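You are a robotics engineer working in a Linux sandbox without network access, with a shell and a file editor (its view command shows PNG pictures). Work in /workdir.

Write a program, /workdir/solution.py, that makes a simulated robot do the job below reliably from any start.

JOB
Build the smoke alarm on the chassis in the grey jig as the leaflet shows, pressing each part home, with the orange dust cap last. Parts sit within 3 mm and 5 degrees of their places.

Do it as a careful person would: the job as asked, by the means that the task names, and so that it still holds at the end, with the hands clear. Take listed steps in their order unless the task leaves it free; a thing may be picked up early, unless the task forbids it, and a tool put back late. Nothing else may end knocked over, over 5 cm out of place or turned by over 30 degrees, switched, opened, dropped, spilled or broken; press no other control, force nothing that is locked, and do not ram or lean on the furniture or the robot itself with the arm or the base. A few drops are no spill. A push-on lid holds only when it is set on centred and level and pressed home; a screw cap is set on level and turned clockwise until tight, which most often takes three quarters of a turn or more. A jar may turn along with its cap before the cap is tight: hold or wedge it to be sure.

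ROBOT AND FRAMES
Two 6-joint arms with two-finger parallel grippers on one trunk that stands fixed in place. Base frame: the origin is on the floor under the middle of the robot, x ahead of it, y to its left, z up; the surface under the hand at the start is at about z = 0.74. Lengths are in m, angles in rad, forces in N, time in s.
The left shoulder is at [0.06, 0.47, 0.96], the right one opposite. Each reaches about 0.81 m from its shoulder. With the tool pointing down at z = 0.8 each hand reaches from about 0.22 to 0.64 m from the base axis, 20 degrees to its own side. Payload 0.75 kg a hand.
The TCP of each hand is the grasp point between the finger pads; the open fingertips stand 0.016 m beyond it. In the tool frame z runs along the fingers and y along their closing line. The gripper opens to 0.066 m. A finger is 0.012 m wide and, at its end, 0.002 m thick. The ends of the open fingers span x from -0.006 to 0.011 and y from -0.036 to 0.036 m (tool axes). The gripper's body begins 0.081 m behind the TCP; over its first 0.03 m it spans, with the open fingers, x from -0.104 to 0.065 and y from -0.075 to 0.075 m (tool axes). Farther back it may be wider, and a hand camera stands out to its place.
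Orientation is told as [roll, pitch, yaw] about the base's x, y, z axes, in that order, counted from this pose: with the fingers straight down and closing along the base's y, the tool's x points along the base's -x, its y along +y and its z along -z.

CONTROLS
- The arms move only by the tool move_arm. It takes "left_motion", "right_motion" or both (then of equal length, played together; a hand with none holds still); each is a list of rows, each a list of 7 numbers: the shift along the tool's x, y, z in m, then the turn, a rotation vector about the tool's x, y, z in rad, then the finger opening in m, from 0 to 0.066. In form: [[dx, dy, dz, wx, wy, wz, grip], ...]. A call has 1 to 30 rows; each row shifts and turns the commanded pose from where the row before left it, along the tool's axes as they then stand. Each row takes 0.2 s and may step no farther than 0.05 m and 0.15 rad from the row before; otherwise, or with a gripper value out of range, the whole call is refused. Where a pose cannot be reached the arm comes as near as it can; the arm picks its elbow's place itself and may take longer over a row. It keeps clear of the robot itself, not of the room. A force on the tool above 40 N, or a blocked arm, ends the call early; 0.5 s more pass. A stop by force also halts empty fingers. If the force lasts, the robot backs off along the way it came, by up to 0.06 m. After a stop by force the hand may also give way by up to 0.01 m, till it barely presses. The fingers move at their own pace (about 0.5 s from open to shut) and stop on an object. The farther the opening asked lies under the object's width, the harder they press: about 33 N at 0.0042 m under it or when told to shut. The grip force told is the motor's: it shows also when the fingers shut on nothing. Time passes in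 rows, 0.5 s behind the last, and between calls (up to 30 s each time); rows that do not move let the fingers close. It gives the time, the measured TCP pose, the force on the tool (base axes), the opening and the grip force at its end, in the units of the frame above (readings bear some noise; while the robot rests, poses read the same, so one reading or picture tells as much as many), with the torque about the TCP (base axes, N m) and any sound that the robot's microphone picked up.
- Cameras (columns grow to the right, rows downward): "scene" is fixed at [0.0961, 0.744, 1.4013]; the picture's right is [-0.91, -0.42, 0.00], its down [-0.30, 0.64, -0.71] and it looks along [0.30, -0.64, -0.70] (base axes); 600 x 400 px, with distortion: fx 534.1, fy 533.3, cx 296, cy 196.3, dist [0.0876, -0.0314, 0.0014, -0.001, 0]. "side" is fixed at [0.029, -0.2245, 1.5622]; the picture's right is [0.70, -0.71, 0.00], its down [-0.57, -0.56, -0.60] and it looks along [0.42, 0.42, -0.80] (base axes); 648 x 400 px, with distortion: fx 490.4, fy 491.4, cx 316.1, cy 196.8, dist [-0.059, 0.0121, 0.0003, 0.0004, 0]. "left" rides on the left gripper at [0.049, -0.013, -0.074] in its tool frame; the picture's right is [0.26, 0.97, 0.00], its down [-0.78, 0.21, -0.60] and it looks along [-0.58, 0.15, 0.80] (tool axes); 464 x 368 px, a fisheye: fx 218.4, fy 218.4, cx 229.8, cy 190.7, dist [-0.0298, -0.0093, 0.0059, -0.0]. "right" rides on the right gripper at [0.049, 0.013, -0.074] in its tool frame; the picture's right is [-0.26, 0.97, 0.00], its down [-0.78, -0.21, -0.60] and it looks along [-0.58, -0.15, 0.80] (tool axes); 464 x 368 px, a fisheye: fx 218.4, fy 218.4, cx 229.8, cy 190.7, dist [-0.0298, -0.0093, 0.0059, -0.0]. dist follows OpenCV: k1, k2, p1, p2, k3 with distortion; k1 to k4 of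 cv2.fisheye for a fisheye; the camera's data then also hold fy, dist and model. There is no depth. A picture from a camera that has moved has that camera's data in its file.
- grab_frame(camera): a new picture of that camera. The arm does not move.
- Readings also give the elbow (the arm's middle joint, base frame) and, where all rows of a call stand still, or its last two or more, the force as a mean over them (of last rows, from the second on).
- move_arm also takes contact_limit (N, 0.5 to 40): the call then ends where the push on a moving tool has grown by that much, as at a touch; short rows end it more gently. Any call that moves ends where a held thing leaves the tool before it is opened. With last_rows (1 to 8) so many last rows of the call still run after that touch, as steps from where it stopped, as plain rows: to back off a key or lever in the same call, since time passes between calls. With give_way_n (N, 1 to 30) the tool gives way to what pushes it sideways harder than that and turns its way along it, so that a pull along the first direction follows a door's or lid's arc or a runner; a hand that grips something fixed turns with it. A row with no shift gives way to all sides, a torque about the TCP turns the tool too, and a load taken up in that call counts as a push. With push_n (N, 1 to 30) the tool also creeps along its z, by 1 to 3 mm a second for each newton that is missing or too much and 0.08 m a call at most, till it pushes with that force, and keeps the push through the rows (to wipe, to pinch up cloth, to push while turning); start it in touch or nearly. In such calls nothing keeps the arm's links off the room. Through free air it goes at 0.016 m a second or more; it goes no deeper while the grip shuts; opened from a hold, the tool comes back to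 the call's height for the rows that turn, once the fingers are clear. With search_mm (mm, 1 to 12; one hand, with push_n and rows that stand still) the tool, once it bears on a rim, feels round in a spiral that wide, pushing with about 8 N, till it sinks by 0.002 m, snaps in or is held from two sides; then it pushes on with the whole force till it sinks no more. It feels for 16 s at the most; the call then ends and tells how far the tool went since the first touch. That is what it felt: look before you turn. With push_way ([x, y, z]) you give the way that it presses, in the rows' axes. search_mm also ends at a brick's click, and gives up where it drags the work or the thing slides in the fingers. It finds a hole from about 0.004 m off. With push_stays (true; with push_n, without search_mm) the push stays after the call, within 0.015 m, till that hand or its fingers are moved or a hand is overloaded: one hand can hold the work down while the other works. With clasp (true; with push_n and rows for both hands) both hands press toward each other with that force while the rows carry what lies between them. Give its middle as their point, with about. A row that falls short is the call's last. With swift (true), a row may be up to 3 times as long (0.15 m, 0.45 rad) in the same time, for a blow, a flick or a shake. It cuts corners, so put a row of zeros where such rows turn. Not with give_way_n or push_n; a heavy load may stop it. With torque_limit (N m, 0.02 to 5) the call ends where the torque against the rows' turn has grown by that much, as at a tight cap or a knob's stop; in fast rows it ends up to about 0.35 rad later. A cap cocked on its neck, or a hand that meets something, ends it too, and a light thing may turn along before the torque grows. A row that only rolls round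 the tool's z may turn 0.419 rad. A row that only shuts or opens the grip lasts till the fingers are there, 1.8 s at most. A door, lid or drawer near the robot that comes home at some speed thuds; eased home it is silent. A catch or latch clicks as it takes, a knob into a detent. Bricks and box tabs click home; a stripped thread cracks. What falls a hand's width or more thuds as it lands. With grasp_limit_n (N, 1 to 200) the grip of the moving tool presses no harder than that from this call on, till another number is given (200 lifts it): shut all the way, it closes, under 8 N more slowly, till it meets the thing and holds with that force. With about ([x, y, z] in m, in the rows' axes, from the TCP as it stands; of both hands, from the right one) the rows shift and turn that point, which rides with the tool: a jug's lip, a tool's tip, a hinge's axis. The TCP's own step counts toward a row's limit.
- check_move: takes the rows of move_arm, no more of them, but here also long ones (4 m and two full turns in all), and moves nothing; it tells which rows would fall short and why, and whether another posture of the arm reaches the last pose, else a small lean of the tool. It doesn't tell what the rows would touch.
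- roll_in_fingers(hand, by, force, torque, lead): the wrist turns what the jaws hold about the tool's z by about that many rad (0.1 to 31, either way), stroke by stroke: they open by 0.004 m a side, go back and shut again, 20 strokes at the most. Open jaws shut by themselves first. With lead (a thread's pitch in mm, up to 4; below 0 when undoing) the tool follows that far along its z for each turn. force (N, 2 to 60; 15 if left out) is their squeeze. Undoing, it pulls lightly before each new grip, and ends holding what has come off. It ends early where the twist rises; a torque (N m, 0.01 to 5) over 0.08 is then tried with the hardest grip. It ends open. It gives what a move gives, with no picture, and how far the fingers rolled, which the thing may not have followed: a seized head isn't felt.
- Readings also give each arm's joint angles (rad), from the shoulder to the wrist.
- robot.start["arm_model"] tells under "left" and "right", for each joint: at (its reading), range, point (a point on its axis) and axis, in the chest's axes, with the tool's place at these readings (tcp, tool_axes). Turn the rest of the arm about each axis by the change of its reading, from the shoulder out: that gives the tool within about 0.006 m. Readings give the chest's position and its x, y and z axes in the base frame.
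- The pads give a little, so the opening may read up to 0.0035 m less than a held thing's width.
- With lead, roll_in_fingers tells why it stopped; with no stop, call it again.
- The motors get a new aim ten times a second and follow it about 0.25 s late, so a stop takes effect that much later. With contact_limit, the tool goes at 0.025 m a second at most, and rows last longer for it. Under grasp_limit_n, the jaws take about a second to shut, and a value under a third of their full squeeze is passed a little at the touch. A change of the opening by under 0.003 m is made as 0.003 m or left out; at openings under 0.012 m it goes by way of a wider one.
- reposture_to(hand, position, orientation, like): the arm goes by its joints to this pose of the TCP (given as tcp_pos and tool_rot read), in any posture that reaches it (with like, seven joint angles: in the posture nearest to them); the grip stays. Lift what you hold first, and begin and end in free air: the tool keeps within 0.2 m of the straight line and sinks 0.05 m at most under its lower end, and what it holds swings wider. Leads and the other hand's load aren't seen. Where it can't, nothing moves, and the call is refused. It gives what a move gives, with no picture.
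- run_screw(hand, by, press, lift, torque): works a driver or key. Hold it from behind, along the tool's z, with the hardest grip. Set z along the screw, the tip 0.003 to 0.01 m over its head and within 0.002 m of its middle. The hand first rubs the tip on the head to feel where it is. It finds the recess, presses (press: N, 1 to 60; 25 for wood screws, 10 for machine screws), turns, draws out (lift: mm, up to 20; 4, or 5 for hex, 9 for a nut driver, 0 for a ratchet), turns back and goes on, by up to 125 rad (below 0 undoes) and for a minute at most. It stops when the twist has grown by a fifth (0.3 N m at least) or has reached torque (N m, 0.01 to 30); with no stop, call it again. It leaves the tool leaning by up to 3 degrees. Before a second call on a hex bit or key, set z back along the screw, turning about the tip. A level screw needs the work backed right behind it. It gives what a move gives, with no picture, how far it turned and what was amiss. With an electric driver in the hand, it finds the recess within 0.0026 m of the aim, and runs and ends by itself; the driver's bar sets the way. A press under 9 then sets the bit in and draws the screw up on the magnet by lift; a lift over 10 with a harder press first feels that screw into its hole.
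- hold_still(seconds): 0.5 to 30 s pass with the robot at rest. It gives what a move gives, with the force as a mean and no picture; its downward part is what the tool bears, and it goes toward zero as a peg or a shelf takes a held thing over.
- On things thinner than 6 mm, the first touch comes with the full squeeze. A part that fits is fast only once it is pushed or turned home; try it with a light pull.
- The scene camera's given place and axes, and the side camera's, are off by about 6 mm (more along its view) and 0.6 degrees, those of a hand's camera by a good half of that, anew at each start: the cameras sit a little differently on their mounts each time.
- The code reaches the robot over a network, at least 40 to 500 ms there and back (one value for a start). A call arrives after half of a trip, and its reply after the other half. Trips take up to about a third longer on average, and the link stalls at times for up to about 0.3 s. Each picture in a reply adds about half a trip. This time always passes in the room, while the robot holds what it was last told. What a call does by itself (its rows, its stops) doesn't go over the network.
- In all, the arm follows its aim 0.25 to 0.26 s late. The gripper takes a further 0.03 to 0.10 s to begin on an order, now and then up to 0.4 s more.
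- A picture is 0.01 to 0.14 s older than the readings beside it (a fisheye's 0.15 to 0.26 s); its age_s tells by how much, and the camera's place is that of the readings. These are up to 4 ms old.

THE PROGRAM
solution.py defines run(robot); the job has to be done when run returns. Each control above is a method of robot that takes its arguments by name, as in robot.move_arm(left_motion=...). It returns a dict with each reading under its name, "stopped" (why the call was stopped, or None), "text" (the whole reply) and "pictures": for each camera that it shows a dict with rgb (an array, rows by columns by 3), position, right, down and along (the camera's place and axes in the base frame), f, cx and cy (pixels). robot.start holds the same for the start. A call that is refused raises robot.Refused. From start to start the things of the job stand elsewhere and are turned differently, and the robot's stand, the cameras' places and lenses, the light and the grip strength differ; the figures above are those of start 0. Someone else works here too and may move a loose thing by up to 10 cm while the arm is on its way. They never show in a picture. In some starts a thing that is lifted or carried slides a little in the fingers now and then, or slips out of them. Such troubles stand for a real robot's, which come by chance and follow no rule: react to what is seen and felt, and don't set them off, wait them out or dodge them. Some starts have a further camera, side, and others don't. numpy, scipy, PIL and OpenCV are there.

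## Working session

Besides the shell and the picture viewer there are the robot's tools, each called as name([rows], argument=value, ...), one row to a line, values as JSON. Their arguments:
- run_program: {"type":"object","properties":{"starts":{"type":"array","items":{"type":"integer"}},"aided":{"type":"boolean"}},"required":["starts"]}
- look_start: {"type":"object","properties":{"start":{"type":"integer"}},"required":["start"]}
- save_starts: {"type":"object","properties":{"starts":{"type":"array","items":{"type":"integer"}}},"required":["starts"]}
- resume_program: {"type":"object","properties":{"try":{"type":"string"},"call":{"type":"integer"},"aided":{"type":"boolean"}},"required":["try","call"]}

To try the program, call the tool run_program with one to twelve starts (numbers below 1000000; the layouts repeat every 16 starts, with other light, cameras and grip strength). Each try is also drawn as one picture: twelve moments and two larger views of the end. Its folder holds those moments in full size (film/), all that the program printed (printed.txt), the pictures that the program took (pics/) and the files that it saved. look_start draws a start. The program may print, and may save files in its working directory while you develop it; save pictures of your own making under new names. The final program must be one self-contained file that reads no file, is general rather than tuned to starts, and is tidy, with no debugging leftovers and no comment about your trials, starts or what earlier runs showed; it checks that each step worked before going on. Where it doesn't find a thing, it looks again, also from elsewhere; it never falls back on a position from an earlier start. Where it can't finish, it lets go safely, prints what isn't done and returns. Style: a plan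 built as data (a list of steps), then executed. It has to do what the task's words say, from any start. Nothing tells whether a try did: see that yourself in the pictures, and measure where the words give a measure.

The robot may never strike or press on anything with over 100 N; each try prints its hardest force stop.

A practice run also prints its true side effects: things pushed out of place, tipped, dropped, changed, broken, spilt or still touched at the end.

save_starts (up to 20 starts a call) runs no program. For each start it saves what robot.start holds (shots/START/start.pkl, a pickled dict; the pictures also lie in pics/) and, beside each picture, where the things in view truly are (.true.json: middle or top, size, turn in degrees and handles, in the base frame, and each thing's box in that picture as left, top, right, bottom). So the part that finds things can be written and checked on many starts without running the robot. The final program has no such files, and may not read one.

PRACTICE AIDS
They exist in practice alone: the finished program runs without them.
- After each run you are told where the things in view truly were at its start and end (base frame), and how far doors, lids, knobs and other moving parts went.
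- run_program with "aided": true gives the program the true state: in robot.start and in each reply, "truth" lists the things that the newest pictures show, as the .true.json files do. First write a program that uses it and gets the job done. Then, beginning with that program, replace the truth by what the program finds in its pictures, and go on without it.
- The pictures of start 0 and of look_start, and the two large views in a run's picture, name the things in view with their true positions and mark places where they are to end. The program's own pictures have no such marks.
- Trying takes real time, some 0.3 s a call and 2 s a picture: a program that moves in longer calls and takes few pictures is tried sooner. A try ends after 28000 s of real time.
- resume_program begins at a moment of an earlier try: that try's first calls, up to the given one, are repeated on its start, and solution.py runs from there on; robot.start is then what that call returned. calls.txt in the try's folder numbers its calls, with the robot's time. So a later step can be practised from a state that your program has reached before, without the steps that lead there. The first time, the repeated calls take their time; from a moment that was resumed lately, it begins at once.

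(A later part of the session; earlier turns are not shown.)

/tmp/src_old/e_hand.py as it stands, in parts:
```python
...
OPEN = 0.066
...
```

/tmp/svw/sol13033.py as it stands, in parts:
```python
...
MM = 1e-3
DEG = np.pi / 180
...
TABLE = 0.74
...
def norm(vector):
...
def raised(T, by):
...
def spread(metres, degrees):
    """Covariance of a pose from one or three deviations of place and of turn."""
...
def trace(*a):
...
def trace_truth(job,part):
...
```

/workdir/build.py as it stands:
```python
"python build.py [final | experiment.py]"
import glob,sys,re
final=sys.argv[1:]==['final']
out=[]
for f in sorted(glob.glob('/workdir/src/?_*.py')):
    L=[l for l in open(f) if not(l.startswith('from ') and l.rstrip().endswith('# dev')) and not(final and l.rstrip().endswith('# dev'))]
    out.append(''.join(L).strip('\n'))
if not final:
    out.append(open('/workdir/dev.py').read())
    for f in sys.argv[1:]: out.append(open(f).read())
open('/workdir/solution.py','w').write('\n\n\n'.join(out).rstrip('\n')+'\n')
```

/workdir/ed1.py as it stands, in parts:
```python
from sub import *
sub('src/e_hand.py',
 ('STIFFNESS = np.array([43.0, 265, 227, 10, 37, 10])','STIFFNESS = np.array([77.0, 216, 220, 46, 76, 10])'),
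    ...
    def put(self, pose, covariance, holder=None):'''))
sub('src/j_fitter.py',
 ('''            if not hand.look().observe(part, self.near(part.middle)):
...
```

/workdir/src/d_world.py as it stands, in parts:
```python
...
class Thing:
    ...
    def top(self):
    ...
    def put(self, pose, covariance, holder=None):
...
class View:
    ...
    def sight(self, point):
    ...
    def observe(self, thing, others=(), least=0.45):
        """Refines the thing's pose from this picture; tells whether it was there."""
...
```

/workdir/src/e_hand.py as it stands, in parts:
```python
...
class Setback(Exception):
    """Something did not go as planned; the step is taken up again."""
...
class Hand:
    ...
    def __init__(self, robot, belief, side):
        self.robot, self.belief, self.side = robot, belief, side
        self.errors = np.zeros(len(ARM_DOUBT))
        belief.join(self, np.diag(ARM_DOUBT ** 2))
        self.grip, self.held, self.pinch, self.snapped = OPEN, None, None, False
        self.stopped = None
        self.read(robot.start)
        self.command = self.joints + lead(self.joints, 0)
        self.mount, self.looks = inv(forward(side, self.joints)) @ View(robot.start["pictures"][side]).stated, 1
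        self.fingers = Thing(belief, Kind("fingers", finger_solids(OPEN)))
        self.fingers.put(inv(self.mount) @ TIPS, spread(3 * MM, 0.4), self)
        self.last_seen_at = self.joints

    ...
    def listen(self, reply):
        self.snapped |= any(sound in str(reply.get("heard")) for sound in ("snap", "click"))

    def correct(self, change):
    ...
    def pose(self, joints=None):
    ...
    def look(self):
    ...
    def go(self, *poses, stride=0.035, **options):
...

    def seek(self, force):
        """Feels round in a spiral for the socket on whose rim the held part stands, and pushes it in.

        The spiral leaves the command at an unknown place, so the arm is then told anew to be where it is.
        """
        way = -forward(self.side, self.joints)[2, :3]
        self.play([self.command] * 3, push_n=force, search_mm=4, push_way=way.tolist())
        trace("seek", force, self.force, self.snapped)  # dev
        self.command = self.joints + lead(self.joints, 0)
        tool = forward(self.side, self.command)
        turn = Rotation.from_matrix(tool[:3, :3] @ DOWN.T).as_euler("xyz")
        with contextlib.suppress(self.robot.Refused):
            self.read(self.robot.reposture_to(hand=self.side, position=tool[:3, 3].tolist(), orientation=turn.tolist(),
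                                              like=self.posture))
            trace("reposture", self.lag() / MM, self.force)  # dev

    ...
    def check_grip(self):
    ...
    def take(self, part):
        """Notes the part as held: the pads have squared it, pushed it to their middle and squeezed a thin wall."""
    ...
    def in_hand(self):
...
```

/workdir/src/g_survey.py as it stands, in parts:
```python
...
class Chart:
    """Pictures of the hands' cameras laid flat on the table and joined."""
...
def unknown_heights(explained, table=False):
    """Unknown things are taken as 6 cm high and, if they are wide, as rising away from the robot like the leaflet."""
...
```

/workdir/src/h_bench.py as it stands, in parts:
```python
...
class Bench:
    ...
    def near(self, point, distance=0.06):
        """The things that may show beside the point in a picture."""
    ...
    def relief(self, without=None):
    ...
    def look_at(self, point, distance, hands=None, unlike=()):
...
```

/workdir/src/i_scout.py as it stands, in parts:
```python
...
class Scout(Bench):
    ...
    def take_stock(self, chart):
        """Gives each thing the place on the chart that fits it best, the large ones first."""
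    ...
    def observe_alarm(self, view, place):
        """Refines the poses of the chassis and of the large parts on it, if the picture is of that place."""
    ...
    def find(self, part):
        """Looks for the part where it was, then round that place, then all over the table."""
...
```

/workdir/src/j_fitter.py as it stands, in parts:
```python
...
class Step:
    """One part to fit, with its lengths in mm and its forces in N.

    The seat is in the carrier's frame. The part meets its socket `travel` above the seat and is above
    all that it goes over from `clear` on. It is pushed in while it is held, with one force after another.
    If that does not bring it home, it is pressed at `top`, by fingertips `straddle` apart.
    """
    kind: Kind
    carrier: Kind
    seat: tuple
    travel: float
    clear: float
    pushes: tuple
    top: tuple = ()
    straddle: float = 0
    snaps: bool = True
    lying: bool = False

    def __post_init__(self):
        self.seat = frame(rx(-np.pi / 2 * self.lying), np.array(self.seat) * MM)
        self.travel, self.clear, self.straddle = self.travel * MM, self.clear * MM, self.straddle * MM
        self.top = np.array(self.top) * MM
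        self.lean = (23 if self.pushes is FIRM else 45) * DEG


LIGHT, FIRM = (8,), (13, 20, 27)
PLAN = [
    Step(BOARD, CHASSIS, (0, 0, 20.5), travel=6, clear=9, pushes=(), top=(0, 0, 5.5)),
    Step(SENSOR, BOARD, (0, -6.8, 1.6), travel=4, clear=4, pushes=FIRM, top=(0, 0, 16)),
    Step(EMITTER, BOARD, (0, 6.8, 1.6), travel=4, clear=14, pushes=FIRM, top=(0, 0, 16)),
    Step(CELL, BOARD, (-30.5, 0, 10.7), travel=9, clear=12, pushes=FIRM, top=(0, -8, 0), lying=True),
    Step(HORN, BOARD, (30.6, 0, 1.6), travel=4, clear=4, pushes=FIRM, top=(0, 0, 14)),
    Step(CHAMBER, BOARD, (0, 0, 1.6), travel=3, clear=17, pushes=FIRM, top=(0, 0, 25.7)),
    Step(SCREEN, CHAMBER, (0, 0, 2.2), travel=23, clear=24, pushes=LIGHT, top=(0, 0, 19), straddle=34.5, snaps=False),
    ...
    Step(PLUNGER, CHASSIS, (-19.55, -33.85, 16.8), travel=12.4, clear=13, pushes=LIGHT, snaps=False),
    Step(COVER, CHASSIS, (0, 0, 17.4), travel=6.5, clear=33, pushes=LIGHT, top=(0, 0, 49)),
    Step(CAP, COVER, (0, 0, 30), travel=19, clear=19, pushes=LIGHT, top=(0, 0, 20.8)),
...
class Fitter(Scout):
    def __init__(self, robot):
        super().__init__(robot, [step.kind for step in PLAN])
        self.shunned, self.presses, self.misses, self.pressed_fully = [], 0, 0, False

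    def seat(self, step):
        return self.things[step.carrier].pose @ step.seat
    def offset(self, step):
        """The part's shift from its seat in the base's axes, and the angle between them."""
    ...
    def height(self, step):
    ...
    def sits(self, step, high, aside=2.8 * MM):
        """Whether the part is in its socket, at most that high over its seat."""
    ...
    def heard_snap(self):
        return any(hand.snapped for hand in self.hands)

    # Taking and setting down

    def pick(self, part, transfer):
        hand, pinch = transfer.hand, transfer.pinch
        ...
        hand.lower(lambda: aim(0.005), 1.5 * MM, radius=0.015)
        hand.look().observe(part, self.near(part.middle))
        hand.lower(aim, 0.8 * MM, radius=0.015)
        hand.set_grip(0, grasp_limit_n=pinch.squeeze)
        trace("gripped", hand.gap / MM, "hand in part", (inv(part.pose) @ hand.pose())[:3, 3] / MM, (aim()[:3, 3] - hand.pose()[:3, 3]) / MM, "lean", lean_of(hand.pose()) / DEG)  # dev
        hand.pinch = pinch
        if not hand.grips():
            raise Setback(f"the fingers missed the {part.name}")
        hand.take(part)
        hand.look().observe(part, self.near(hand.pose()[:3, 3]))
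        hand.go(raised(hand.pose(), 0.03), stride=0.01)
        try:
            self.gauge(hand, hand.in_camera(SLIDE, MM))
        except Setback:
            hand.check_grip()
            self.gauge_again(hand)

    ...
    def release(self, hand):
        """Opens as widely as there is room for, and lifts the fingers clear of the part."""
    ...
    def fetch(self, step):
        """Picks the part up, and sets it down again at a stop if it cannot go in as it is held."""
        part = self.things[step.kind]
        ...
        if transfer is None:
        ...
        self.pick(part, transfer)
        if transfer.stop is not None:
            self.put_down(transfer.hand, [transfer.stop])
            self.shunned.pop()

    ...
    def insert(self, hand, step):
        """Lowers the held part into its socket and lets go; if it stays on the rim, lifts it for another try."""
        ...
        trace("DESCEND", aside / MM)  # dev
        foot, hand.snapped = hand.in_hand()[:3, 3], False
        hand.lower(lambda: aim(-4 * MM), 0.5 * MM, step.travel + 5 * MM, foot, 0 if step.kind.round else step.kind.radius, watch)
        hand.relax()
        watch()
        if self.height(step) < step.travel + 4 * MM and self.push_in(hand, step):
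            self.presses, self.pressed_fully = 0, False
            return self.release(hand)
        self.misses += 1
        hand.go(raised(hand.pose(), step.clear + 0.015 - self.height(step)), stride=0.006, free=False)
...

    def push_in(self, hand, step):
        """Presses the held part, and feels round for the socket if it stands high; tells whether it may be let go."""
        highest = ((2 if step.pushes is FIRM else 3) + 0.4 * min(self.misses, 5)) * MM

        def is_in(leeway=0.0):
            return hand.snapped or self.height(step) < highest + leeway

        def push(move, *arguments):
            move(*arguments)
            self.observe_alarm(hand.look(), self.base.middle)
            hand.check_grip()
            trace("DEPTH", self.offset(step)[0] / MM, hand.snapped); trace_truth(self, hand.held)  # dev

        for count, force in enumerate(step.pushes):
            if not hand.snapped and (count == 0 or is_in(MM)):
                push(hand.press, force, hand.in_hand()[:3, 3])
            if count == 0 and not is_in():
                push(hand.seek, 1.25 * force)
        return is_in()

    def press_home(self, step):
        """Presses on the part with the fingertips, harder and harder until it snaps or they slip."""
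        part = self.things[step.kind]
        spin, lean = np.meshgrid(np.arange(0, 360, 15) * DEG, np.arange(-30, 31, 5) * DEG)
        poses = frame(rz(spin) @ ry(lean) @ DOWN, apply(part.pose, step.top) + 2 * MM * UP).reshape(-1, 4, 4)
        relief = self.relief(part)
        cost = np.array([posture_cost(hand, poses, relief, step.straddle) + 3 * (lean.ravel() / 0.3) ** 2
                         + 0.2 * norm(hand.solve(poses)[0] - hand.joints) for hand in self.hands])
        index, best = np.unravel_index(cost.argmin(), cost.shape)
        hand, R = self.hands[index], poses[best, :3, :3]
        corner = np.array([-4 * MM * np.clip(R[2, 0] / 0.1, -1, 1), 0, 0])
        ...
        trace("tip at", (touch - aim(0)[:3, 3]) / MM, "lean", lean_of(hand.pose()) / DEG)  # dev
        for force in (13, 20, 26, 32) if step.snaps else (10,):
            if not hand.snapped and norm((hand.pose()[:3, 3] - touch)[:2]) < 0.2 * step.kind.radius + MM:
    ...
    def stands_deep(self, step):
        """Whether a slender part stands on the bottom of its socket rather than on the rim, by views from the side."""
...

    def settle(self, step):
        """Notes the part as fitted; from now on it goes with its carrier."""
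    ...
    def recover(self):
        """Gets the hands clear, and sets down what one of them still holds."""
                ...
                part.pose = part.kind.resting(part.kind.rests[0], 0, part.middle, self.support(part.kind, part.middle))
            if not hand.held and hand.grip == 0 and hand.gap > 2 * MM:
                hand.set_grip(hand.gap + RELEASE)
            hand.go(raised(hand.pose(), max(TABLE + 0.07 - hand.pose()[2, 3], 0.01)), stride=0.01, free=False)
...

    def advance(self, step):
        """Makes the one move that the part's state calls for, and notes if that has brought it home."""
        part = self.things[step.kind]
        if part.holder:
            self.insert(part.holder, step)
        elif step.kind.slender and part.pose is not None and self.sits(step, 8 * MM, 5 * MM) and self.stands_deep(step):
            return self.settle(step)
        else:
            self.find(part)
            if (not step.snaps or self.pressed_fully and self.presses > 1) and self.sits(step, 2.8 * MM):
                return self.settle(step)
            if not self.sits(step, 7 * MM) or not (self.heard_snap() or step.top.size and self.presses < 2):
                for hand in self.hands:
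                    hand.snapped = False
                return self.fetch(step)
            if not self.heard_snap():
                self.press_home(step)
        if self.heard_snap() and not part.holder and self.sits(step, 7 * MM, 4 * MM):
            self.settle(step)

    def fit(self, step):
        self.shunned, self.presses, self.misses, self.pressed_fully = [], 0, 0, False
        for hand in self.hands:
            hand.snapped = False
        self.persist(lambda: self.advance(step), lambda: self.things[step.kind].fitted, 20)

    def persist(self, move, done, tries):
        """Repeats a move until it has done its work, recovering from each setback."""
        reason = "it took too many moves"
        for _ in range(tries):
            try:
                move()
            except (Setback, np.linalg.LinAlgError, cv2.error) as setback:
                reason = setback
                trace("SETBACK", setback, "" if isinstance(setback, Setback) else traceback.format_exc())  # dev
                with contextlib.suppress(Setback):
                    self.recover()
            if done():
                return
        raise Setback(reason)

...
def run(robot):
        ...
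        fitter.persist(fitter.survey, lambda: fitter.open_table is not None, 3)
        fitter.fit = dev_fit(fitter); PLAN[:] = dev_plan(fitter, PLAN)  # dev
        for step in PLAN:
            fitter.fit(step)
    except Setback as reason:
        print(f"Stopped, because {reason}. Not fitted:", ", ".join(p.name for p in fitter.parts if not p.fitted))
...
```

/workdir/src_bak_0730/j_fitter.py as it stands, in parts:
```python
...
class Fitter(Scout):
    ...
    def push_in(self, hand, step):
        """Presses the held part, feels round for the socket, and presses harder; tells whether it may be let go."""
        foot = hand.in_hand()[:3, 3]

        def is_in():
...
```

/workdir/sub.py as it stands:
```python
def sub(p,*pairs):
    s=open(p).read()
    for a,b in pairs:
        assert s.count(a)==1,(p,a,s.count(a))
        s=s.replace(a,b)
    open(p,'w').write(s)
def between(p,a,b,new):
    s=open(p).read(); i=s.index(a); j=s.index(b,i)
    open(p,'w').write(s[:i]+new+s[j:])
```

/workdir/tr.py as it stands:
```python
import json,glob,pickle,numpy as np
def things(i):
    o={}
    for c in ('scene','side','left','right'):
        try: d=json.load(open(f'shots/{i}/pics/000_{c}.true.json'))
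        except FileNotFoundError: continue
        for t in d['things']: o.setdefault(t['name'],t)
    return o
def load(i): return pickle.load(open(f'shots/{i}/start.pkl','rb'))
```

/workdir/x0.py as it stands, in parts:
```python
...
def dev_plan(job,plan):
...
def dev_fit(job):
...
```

```bash
cd /workdir; cat > ed2.py <<'E'
from sub import *
sub('src/e_hand.py',
 ('''        self.grip, self.held, self.pinch, self.snapped = OPEN, None, None, False
        self.stopped = None
''','''        self.grip, self.held, self.pinch, self.stopped = OPEN, None, None, None
        self.snapped = self.popped = False
'''),
 ('''        self.snapped |= any(sound in str(reply.get("heard")) for sound in ("snap", "click"))
''','''        heard = str(reply.get("heard"))
        self.snapped |= "snap" in heard or "click" in heard
        self.popped |= "pop" in heard
'''),
 ('''    def seek(self, force):''','''    def seek(self, force, width):'''),
 ('search_mm=4,','search_mm=width,'))
p='src/j_fitter.py'
sub(p,
 ('''    all that it goes over from `clear` on. It is pushed in while it is held, with one force after another.
    If that does not bring it home, it is pressed at `top`, by fingertips `straddle` apart.
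''','''    all that it goes over from `clear` on. It is pushed in while it is held, with one force after another,
    and has `room` to feel round for the socket. If that does not bring it home, it is pressed at `top`,
    by fingertips `straddle` apart.
'''),
 ('''    pushes: tuple
    top''','''    pushes: tuple
    room: float = 3
    top'''),
 ('travel=3, clear=17, pushes=FIRM,','travel=3, clear=17, pushes=FIRM, room=2,'),
 ('clear=33, pushes=LIGHT,','clear=33, pushes=LIGHT, room=0,'),
 ('''        self.shunned, self.presses, self.misses, self.pressed_fully = [], 0, 0, False

    def seat(''','''        self.start_afresh()
        self.pops = 0

    def start_afresh(self, presses=0):
        self.shunned, self.presses, self.misses, self.pressed_fully = [], presses, 0, False
        for hand in self.hands:
            hand.snapped = hand.popped = False

    def seat('''),
 ('''        return any(hand.snapped for hand in self.hands)
''','''        return any(hand.snapped for hand in self.hands)

    def heard_pop(self):
        return any(hand.popped for hand in self.hands)
'''),
 ('''        hand.take(part)
        hand.look().observe(part, self.near(hand.pose()[:3, 3]))
''','''        hand.take(part)
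        hand.look().observe(part, self.near(hand.pose()[:3, 3]))
        if hand.snapped:
            return self.release(hand)
'''),
 ('''        if transfer.stop is not None:
''','''        if part.holder and transfer.stop is not None:
'''),
 ('''        foot, hand.snapped = hand.in_hand()[:3, 3], False
''','''        foot = hand.in_hand()[:3, 3]
'''),
 ('''        if self.height(step) < step.travel + 4 * MM and self.push_in(hand, step):
            self.presses, self.pressed_fully = 0, False
            return self.release(hand)
''','''        if hand.snapped or self.push_in(hand, step):
            self.presses, self.pressed_fully = 0, False
            self.release(hand)
            if step.pushes is FIRM:
                self.things[step.kind].put(raised(self.seat(step) @ spin, MM), spread(MM, 2))
            return
'''))
between(p,'    def push_in(','    def press_home(','''    def push_in(self, hand, step):
        """Presses the held part, and feels round for the socket if it stands high; tells whether it may be let go.

        The harder pushes may shift the part in the fingers, so its depth is judged before them.
        """
        depth = ((2.1 if step.pushes is FIRM else 3) + 0.25 * min(self.misses, 6)) * MM

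        def is_within(high):
            shift = self.offset(step)[0]
            return hand.snapped or shift[2] < high and norm(shift[:2]) < 4.5 * MM

        def push(move, *arguments):
            move(*arguments)
            self.observe_alarm(hand.look(), self.base.middle)
            hand.check_grip()
            trace("DEPTH", self.offset(step)[0] / MM, hand.snapped); trace_truth(self, hand.held)  # dev
            if hand.popped:
                raise Setback("a part has come loose")

        if step.pushes and is_within(step.travel + 4 * MM):
            push(hand.press, step.pushes[0], hand.in_hand()[:3, 3])
            if step.room and not is_within(depth) and is_within(step.travel + 4 * MM):
                push(hand.seek, 1.25 * step.pushes[0], step.room)
        inside = is_within(depth)
        for force in step.pushes[1:] if inside else step.pushes[1:2] * int(is_within(depth + 0.6 * MM)):
            if not hand.snapped:
                push(hand.press, force, hand.in_hand()[:3, 3])
        return inside or hand.snapped

''')
sub(p,('''    def settle(self, step):''','''    def seen_in_socket(self, step):
        """Whether two views show the part about where it was left, which is in its socket."""
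        part, lines = self.things[step.kind], []
        part.put(part.pose, spread(2 * MM, 3))
        for distance in 0.05, 0.035:
            view = self.look_at(part.middle, distance + 0.8 * part.kind.radius, unlike=lines)
            lines.append(view.sight(part.middle))
            self.observe_alarm(view, part.middle)
            if not view.observe(part, self.near(part.middle)):
                return False
        trace("SEEN", self.offset(step)[0] / MM, self.offset(step)[1] / DEG); trace_truth(self, part)  # dev
        return self.sits(step, 4 * MM)

    def settle(self, step):'''),
 ('''            if not hand.held and hand.grip == 0 and hand.gap > 2 * MM:
''','''            if hand.held and hand.snapped:
                self.release(hand)
            if not hand.held and hand.grip == 0 and hand.gap > 2 * MM:
'''))
between(p,'    def advance(','    def persist(','''    def advance(self, step):
        """Makes the one move that the part's state calls for, or notes that it is home."""
        part = self.things[step.kind]
        if part.holder:
            return self.insert(part.holder, step)
        at_socket = part.pose is not None and self.sits(step, 8 * MM, 5 * MM)
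        if self.heard_snap() or at_socket and step.kind.slender and self.stands_deep(step):
            return self.settle(step)
        if not (at_socket and step.snaps and self.seen_in_socket(step)):
            self.find(part)
        if (not step.snaps or self.pressed_fully and self.presses > 1) and self.sits(step, 2.8 * MM):
            self.settle(step)
        elif self.sits(step, 7 * MM) and step.top.size and self.presses < 2:
            self.press_home(step)
        else:
            self.fetch(step)

    def refit(self):
        """After a pop, presses the parts that lie open once more, the last first, until one of them snaps."""
        if any(hand.held for hand in self.hands):
            self.recover()
        self.pops += 1
        for step in PLAN[::-1] if self.pops < 5 else []:
            part = self.things[step.kind]
            if step.snaps and part.fitted and self.relief(part).height(part.middle, 4) < part.top:
                part.fitted = False
                self.fit(step, presses=1)
                if self.heard_snap():
                    break
        self.start_afresh()

    def fit(self, step, presses=0):
        def move():
            if self.heard_pop() and (part.fitted or not self.heard_snap()):
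                self.refit()
            else:
                self.advance(step)

        part = self.things[step.kind]
        self.start_afresh(presses)
        self.persist(move, lambda: part.fitted and not self.heard_pop(), 24)

''')
E
python ed2.py; sed -n '/def press_home/,/def stands_deep/p' src/j_fitter.py | grep -n snapped
```

```text
27:            if not hand.snapped and norm((hand.pose()[:3, 3] - touch)[:2]) < 0.2 * step.kind.radius + MM:
30:                trace("tip at", (hand.pose()[:3, 3] - aim(0)[:3, 3]) / MM, hand.snapped)  # dev
```

```bash
cd /workdir; cat > ed3.py <<'E'
from sub import *
p='src/j_fitter.py'
sub(p,('''        inside = is_within(depth)
        for force in step.pushes[1:] if inside else step.pushes[1:2] * int(is_within(depth + 0.6 * MM)):
            if not hand.snapped:
''','''        nearly, inside = is_within(depth + 0.6 * MM), is_within(depth)
        for force, warranted in zip(step.pushes[1:], (nearly, inside)):
            if warranted and not hand.snapped:
'''),
('''        self.start_afresh()
        self.pops = 0

    def start_afresh(self, presses=0):
        self.shunned, self.presses, self.misses, self.pressed_fully = [], presses, 0, False
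''','''        self.start_afresh()

    def start_afresh(self):
        self.shunned, self.presses, self.misses, self.pressed_fully = [], 0, 0, False
'''))
between(p,'    def advance(','    def persist(','''    def advance(self, step):
        """Makes the one move that the part's state calls for, or notes that it is home."""
        part = self.things[step.kind]
        if part.pose is None or norm(self.offset(step)[0]) > 0.02:
            for hand in self.hands:
                hand.snapped = False
        if part.holder:
            return self.insert(part.holder, step)
        at_socket = part.pose is not None and self.sits(step, 8 * MM, 5 * MM)
        if self.heard_snap() or at_socket and step.kind.slender and self.stands_deep(step):
            return self.settle(step)
        if not (at_socket and step.snaps and self.seen_in_socket(step)):
            self.find(part)
        deep = self.sits(step, 2.8 * MM)
        if deep and (not step.snaps or self.pressed_fully and self.presses > 1):
            self.settle(step)
        elif self.sits(step, 7 * MM) and step.top.size and self.presses < 2 + deep:
            self.press_home(step)
        else:
            self.fetch(step)

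    def refit(self):
        """After a pop, presses the parts that lie open once more, the last first, until one of them snaps."""
        if any(hand.held for hand in self.hands):
            self.recover()
        try:
            for step in reversed(PLAN):
                part = self.things[step.kind]
                if step.snaps and part.fitted and self.relief(part).height(part.middle, 4) < part.top:
                    self.start_afresh()
                    part.fitted = self.seen_in_socket(step)
                    if part.fitted:
                        self.press_home(step)
                        self.settle(step)
                    if self.heard_snap():
                        break
        finally:
            self.start_afresh()

    def fit(self, step):
        """Works on the step until its part is home, or until a pop calls for a look at the earlier ones."""
        part = self.things[step.kind]
        self.start_afresh()
        self.persist(lambda: self.advance(step), lambda: part.fitted or self.heard_pop() and not self.heard_snap(), 24)
        if self.heard_pop():
            self.persist(self.refit, lambda: not self.heard_pop(), 3)

    def work_through(self, plan):
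        """Takes the steps in their order, and again those whose parts have come out."""
        for _ in range(len(plan) + 6):
            due = [step for step in plan if not self.things[step.kind].fitted]
            if not due:
                return
            self.fit(due[0])
        raise Setback("parts kept coming loose")

''')
sub(p,('''        fitter.fit = dev_fit(fitter); PLAN[:] = dev_plan(fitter, PLAN)  # dev
        for step in PLAN:
            fitter.fit(step)
''','''        fitter.fit = dev_fit(fitter); PLAN[:] = dev_plan(fitter, PLAN)  # dev
        fitter.work_through(PLAN)
'''))
E
python ed3.py; python build.py x0.py; python -c "import solution"; cat t20.sh; cat t35.py | head -40; nproc
```

```text
python t20.py 0 $1 > o1.txt & python t20.py 1 $1 > o2.txt; wait; cat o1.txt o2.txt
"planner over layouts with true poses"
from sv import *
import time,tr,glob
def truth_job(lay):
    f=f'/tmp/svw/stock{lay}.pkl'; K=pickle.load(open(f if os.path.exists(f) else '/tmp/svw/stock1.pkl','rb'))
    job,views,ex,D=load(K['path'],False); TT=tr.things(lay)
    TT.setdefault('alarm chassis',dict(centre=[.47,.09,.758],yaw=-90,tilt=0))
    for k,th in job.things.items():
        t=TT[NAMES[k]]; c=np.array(t['centre']); R=rz(t['yaw']*DEG)
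        if k in(SENSOR,EMITTER): R=R@rx(np.pi/2); R=R@rz(np.pi/2) if abs(c[2]-.746)<5e-4 else R
        if k is CELL: R=R@rx(-np.pi/2)
        if k is HORN and t['tilt']>80: R=R@rx(np.pi/2)
        P=frame(R,c-R@k.middle)
        if k in(CHASSIS,HOLDER,REST): P=frame(R,[c[0],c[1],TABLE])
        th.put(P,spread(.001,1))
    if os.path.exists(f): job.ground,job.open_table=K['ground'],K['open']
    else: job.ground=bare_table(); job.open_table=GRID[...,0]>0.2
    job.explained=(job.ground[::2,::2]<TABLE+.001)&(GRID[...,0]>0.2)
    return job
if __name__=='__main__':
  lays=[int(a) for a in sys.argv[1].split(',')]
  for a in sys.argv[2:]: exec(a)
  for lay in lays:
    job=truth_job(lay); o=[]; t0=time.time()
    for step in PLAN:
        part=job.things[step.kind]; job.open_table=job.open_table|footprints([part],.014); job.explain([part],.024)
        s=part.name.split()[-1][:4]
        for n in range(5):
            down=part.nearest_rest()[0]
            stops=job.stops(part,[down,part.kind.rests[0],STANDING])
            rel=job.relief(part); T=plan_transfer(job.hands,part,job.seat(step),step.lean,stops,rel,[])
            if T is None: s+=' NONE(%d)'%len(stops); break
            P=part.pose@T.grasp; T.grasp=inv(moved(part.pose,np.r_[0,0,0,S._T.twist*DEG*UP],part.middle))@P; c=posture_cost(T.hand,P[None],rel,T.pinch.opening)[0]
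            s+=' %s%d/%.0f'%(T.hand.side[0],T.pinch.axis,lean_of(P)/DEG)+('!%.0f'%c if c>9 else '')+('t%d'%S._T.twist if S._T.twist else '')
            if T.stop is None:
                Ps=step.kind.alike(job.seat(step))@T.grasp; c=fitting_cost(T.hand,Ps,rel,T.pinch,step.lean)
                s+='>%.0f'%(lean_of(Ps[c.argmin()])/DEG)+('!%.0f'%c.min() if c.min()>9 else ''); break
            part.put(T.stop,spread(.001,1))
        part.put(job.seat(step),spread(.001,1)); part.fitted=True; o.append(s)
    print(lay,'|'.join(o),'%.0fs'%(time.time()-t0),flush=True)
2
```

```bash
cd /workdir; cat t62.py; time python t62.py 029_start55 029_start42 029_start44 029_start47 029_start49 029_start50
```

```text
"unknown heights with the true boxes of the other things"
from sv import *
import tr
ims=[]
for path in sys.argv[1:]:
    job,views,ex,D=load(path); job.base.put(D['base'],spread(.0003,.1)); TT=tr.things(int(path.split('start')[1])%16); TT.update(D['truth'])
    ch=Chart(views); H=unknown_heights(ch.bare)[::2,::2]-TABLE
    im=np.clip((np.exp(ch.image)-25)*1.2,0,255).astype(np.uint8)[:,:,::-1].copy()
    im[H>0]=(im[H>0]*0.6+np.array([100,0,0])).astype(np.uint8)
    im=cv2.resize(im,None,fx=1,fy=1)
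    off=D['base'][:3,3]-TT['alarm chassis']['centre']
    for n,t in TT.items():
        if n not in NAMES.values() and 'size' in t:
            c=np.array(t['centre'])+off; s=np.array(t['size'])/2
            P=np.array([c+rz(t['yaw']*DEG)@(s*(a,b,0)) for a,b in((1,1),(1,-1),(-1,-1),(-1,1))]); cv2.polylines(im,[((P[:,1::-1]-AREA[0,::-1])/PITCH).astype(np.int32)],True,(0,255,0),1)
            cv2.putText(im,'%.0f'%(t['size'][2]*1e3),tuple(((c[1::-1]-AREA[0,::-1])/PITCH).astype(int).tolist()),0,0.4,(0,255,255))
    ims.append(im[:350][::-1,::-1].copy())
cv2.imwrite('v/a.png',np.vstack([np.hstack(ims[k:k+2]) for k in range(0,len(ims),2)]))
real	0m7.673s
user	0m7.312s
sys	0m0.308s
```

```bash
cd /workdir; python - <<'E'
from sub import *
sub('t62.py',('ch=Chart(views); H=unknown_heights(ch.bare)[::2,::2]-TABLE','ch=Chart(views); job.take_stock(ch); H=job.ground[::2,::2]-TABLE'))
E
head -12 sv.py; python build.py x0.py; time python t62.py 029_start55 029_start42 029_start44 029_start47 029_start49 029_start50
```

```text
"offline survey loader"
import sys,pickle,importlib,os
os.makedirs('/tmp/svw',exist_ok=True)
import subprocess
def module():
    import glob,types
    src='\n'.join(''.join(l for l in open(f) if not(l.startswith('from ') and l.rstrip().endswith('# dev'))) for f in sorted(glob.glob('/workdir/src/?_*.py')))+'\n'+open('/workdir/dev.py').read()+'\n'+open('/workdir/x0.py').read()
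    n='sol%d'%os.getpid(); open(f'/tmp/svw/{n}.py','w').write(src); sys.path.insert(0,'/tmp/svw'); sol=importlib.import_module(n); sol._T.save=False; sol._T.f=open('/tmp/svw/trace.txt','w'); return sol
S=module(); globals().update({k:v for k,v in vars(S).items() if not k.startswith('__')})
class Rob:
    def __init__(s,st): s.start=st
def load(path,calibrated=True):
real	3m55.124s
user	4m4.072s
sys	0m1.456s
```

View /workdir/v/a.png

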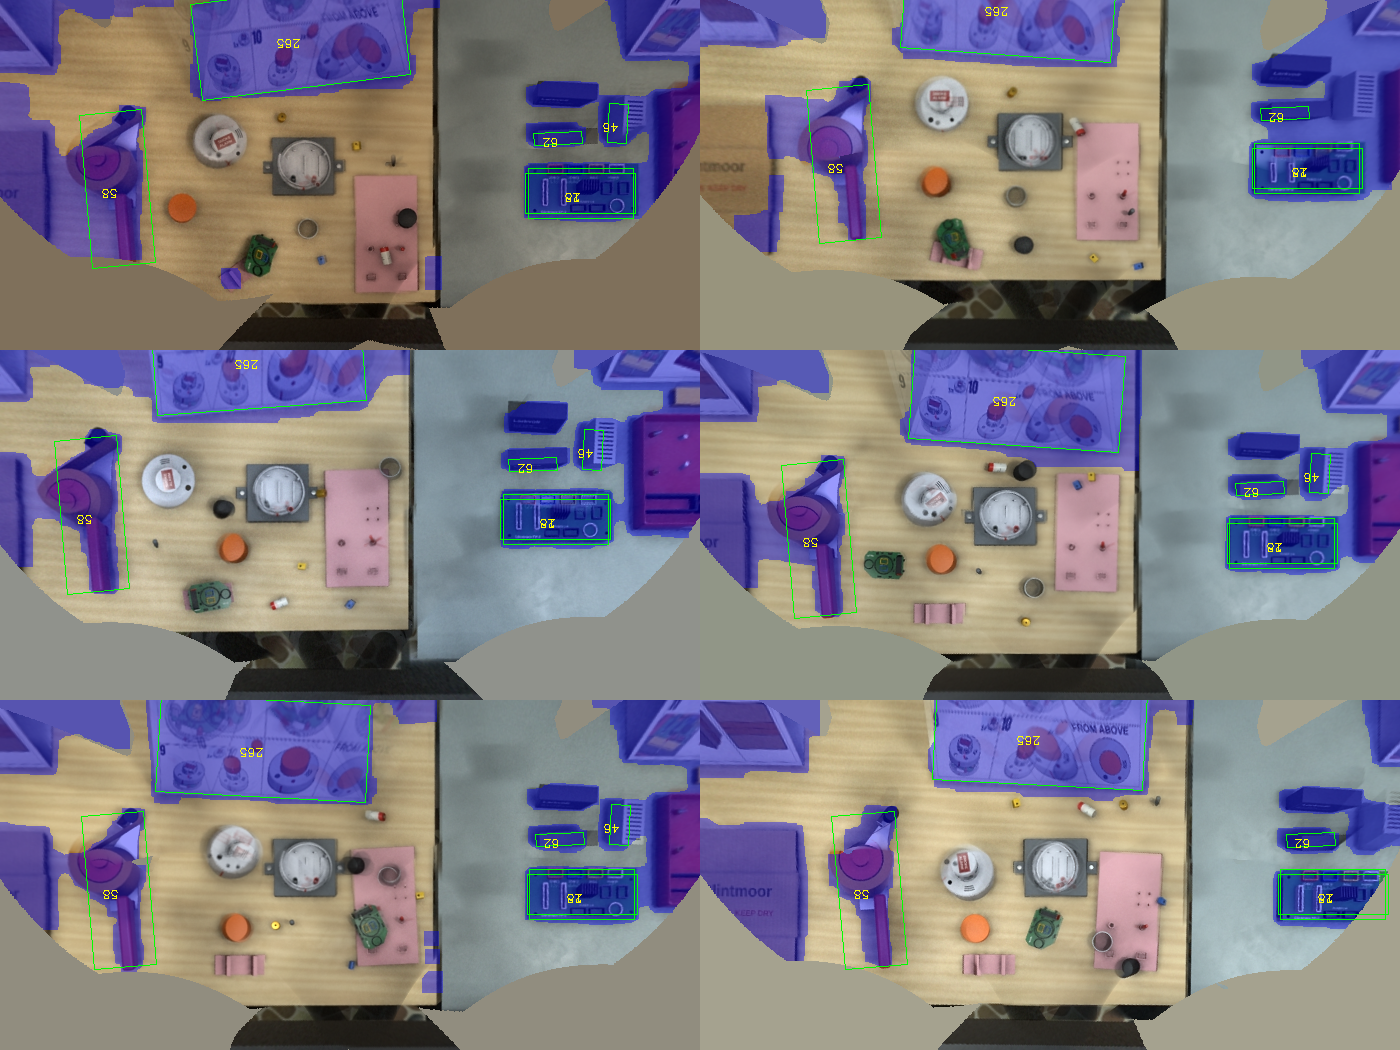

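```bash
cd /workdir; sed -i 's/for force in (13, 20, 26, 32) if/for force in (13, 20, 26, 31) if/' src/j_fitter.py; python build.py x0.py; python -c "import solution"
```

```text
(no output)
```

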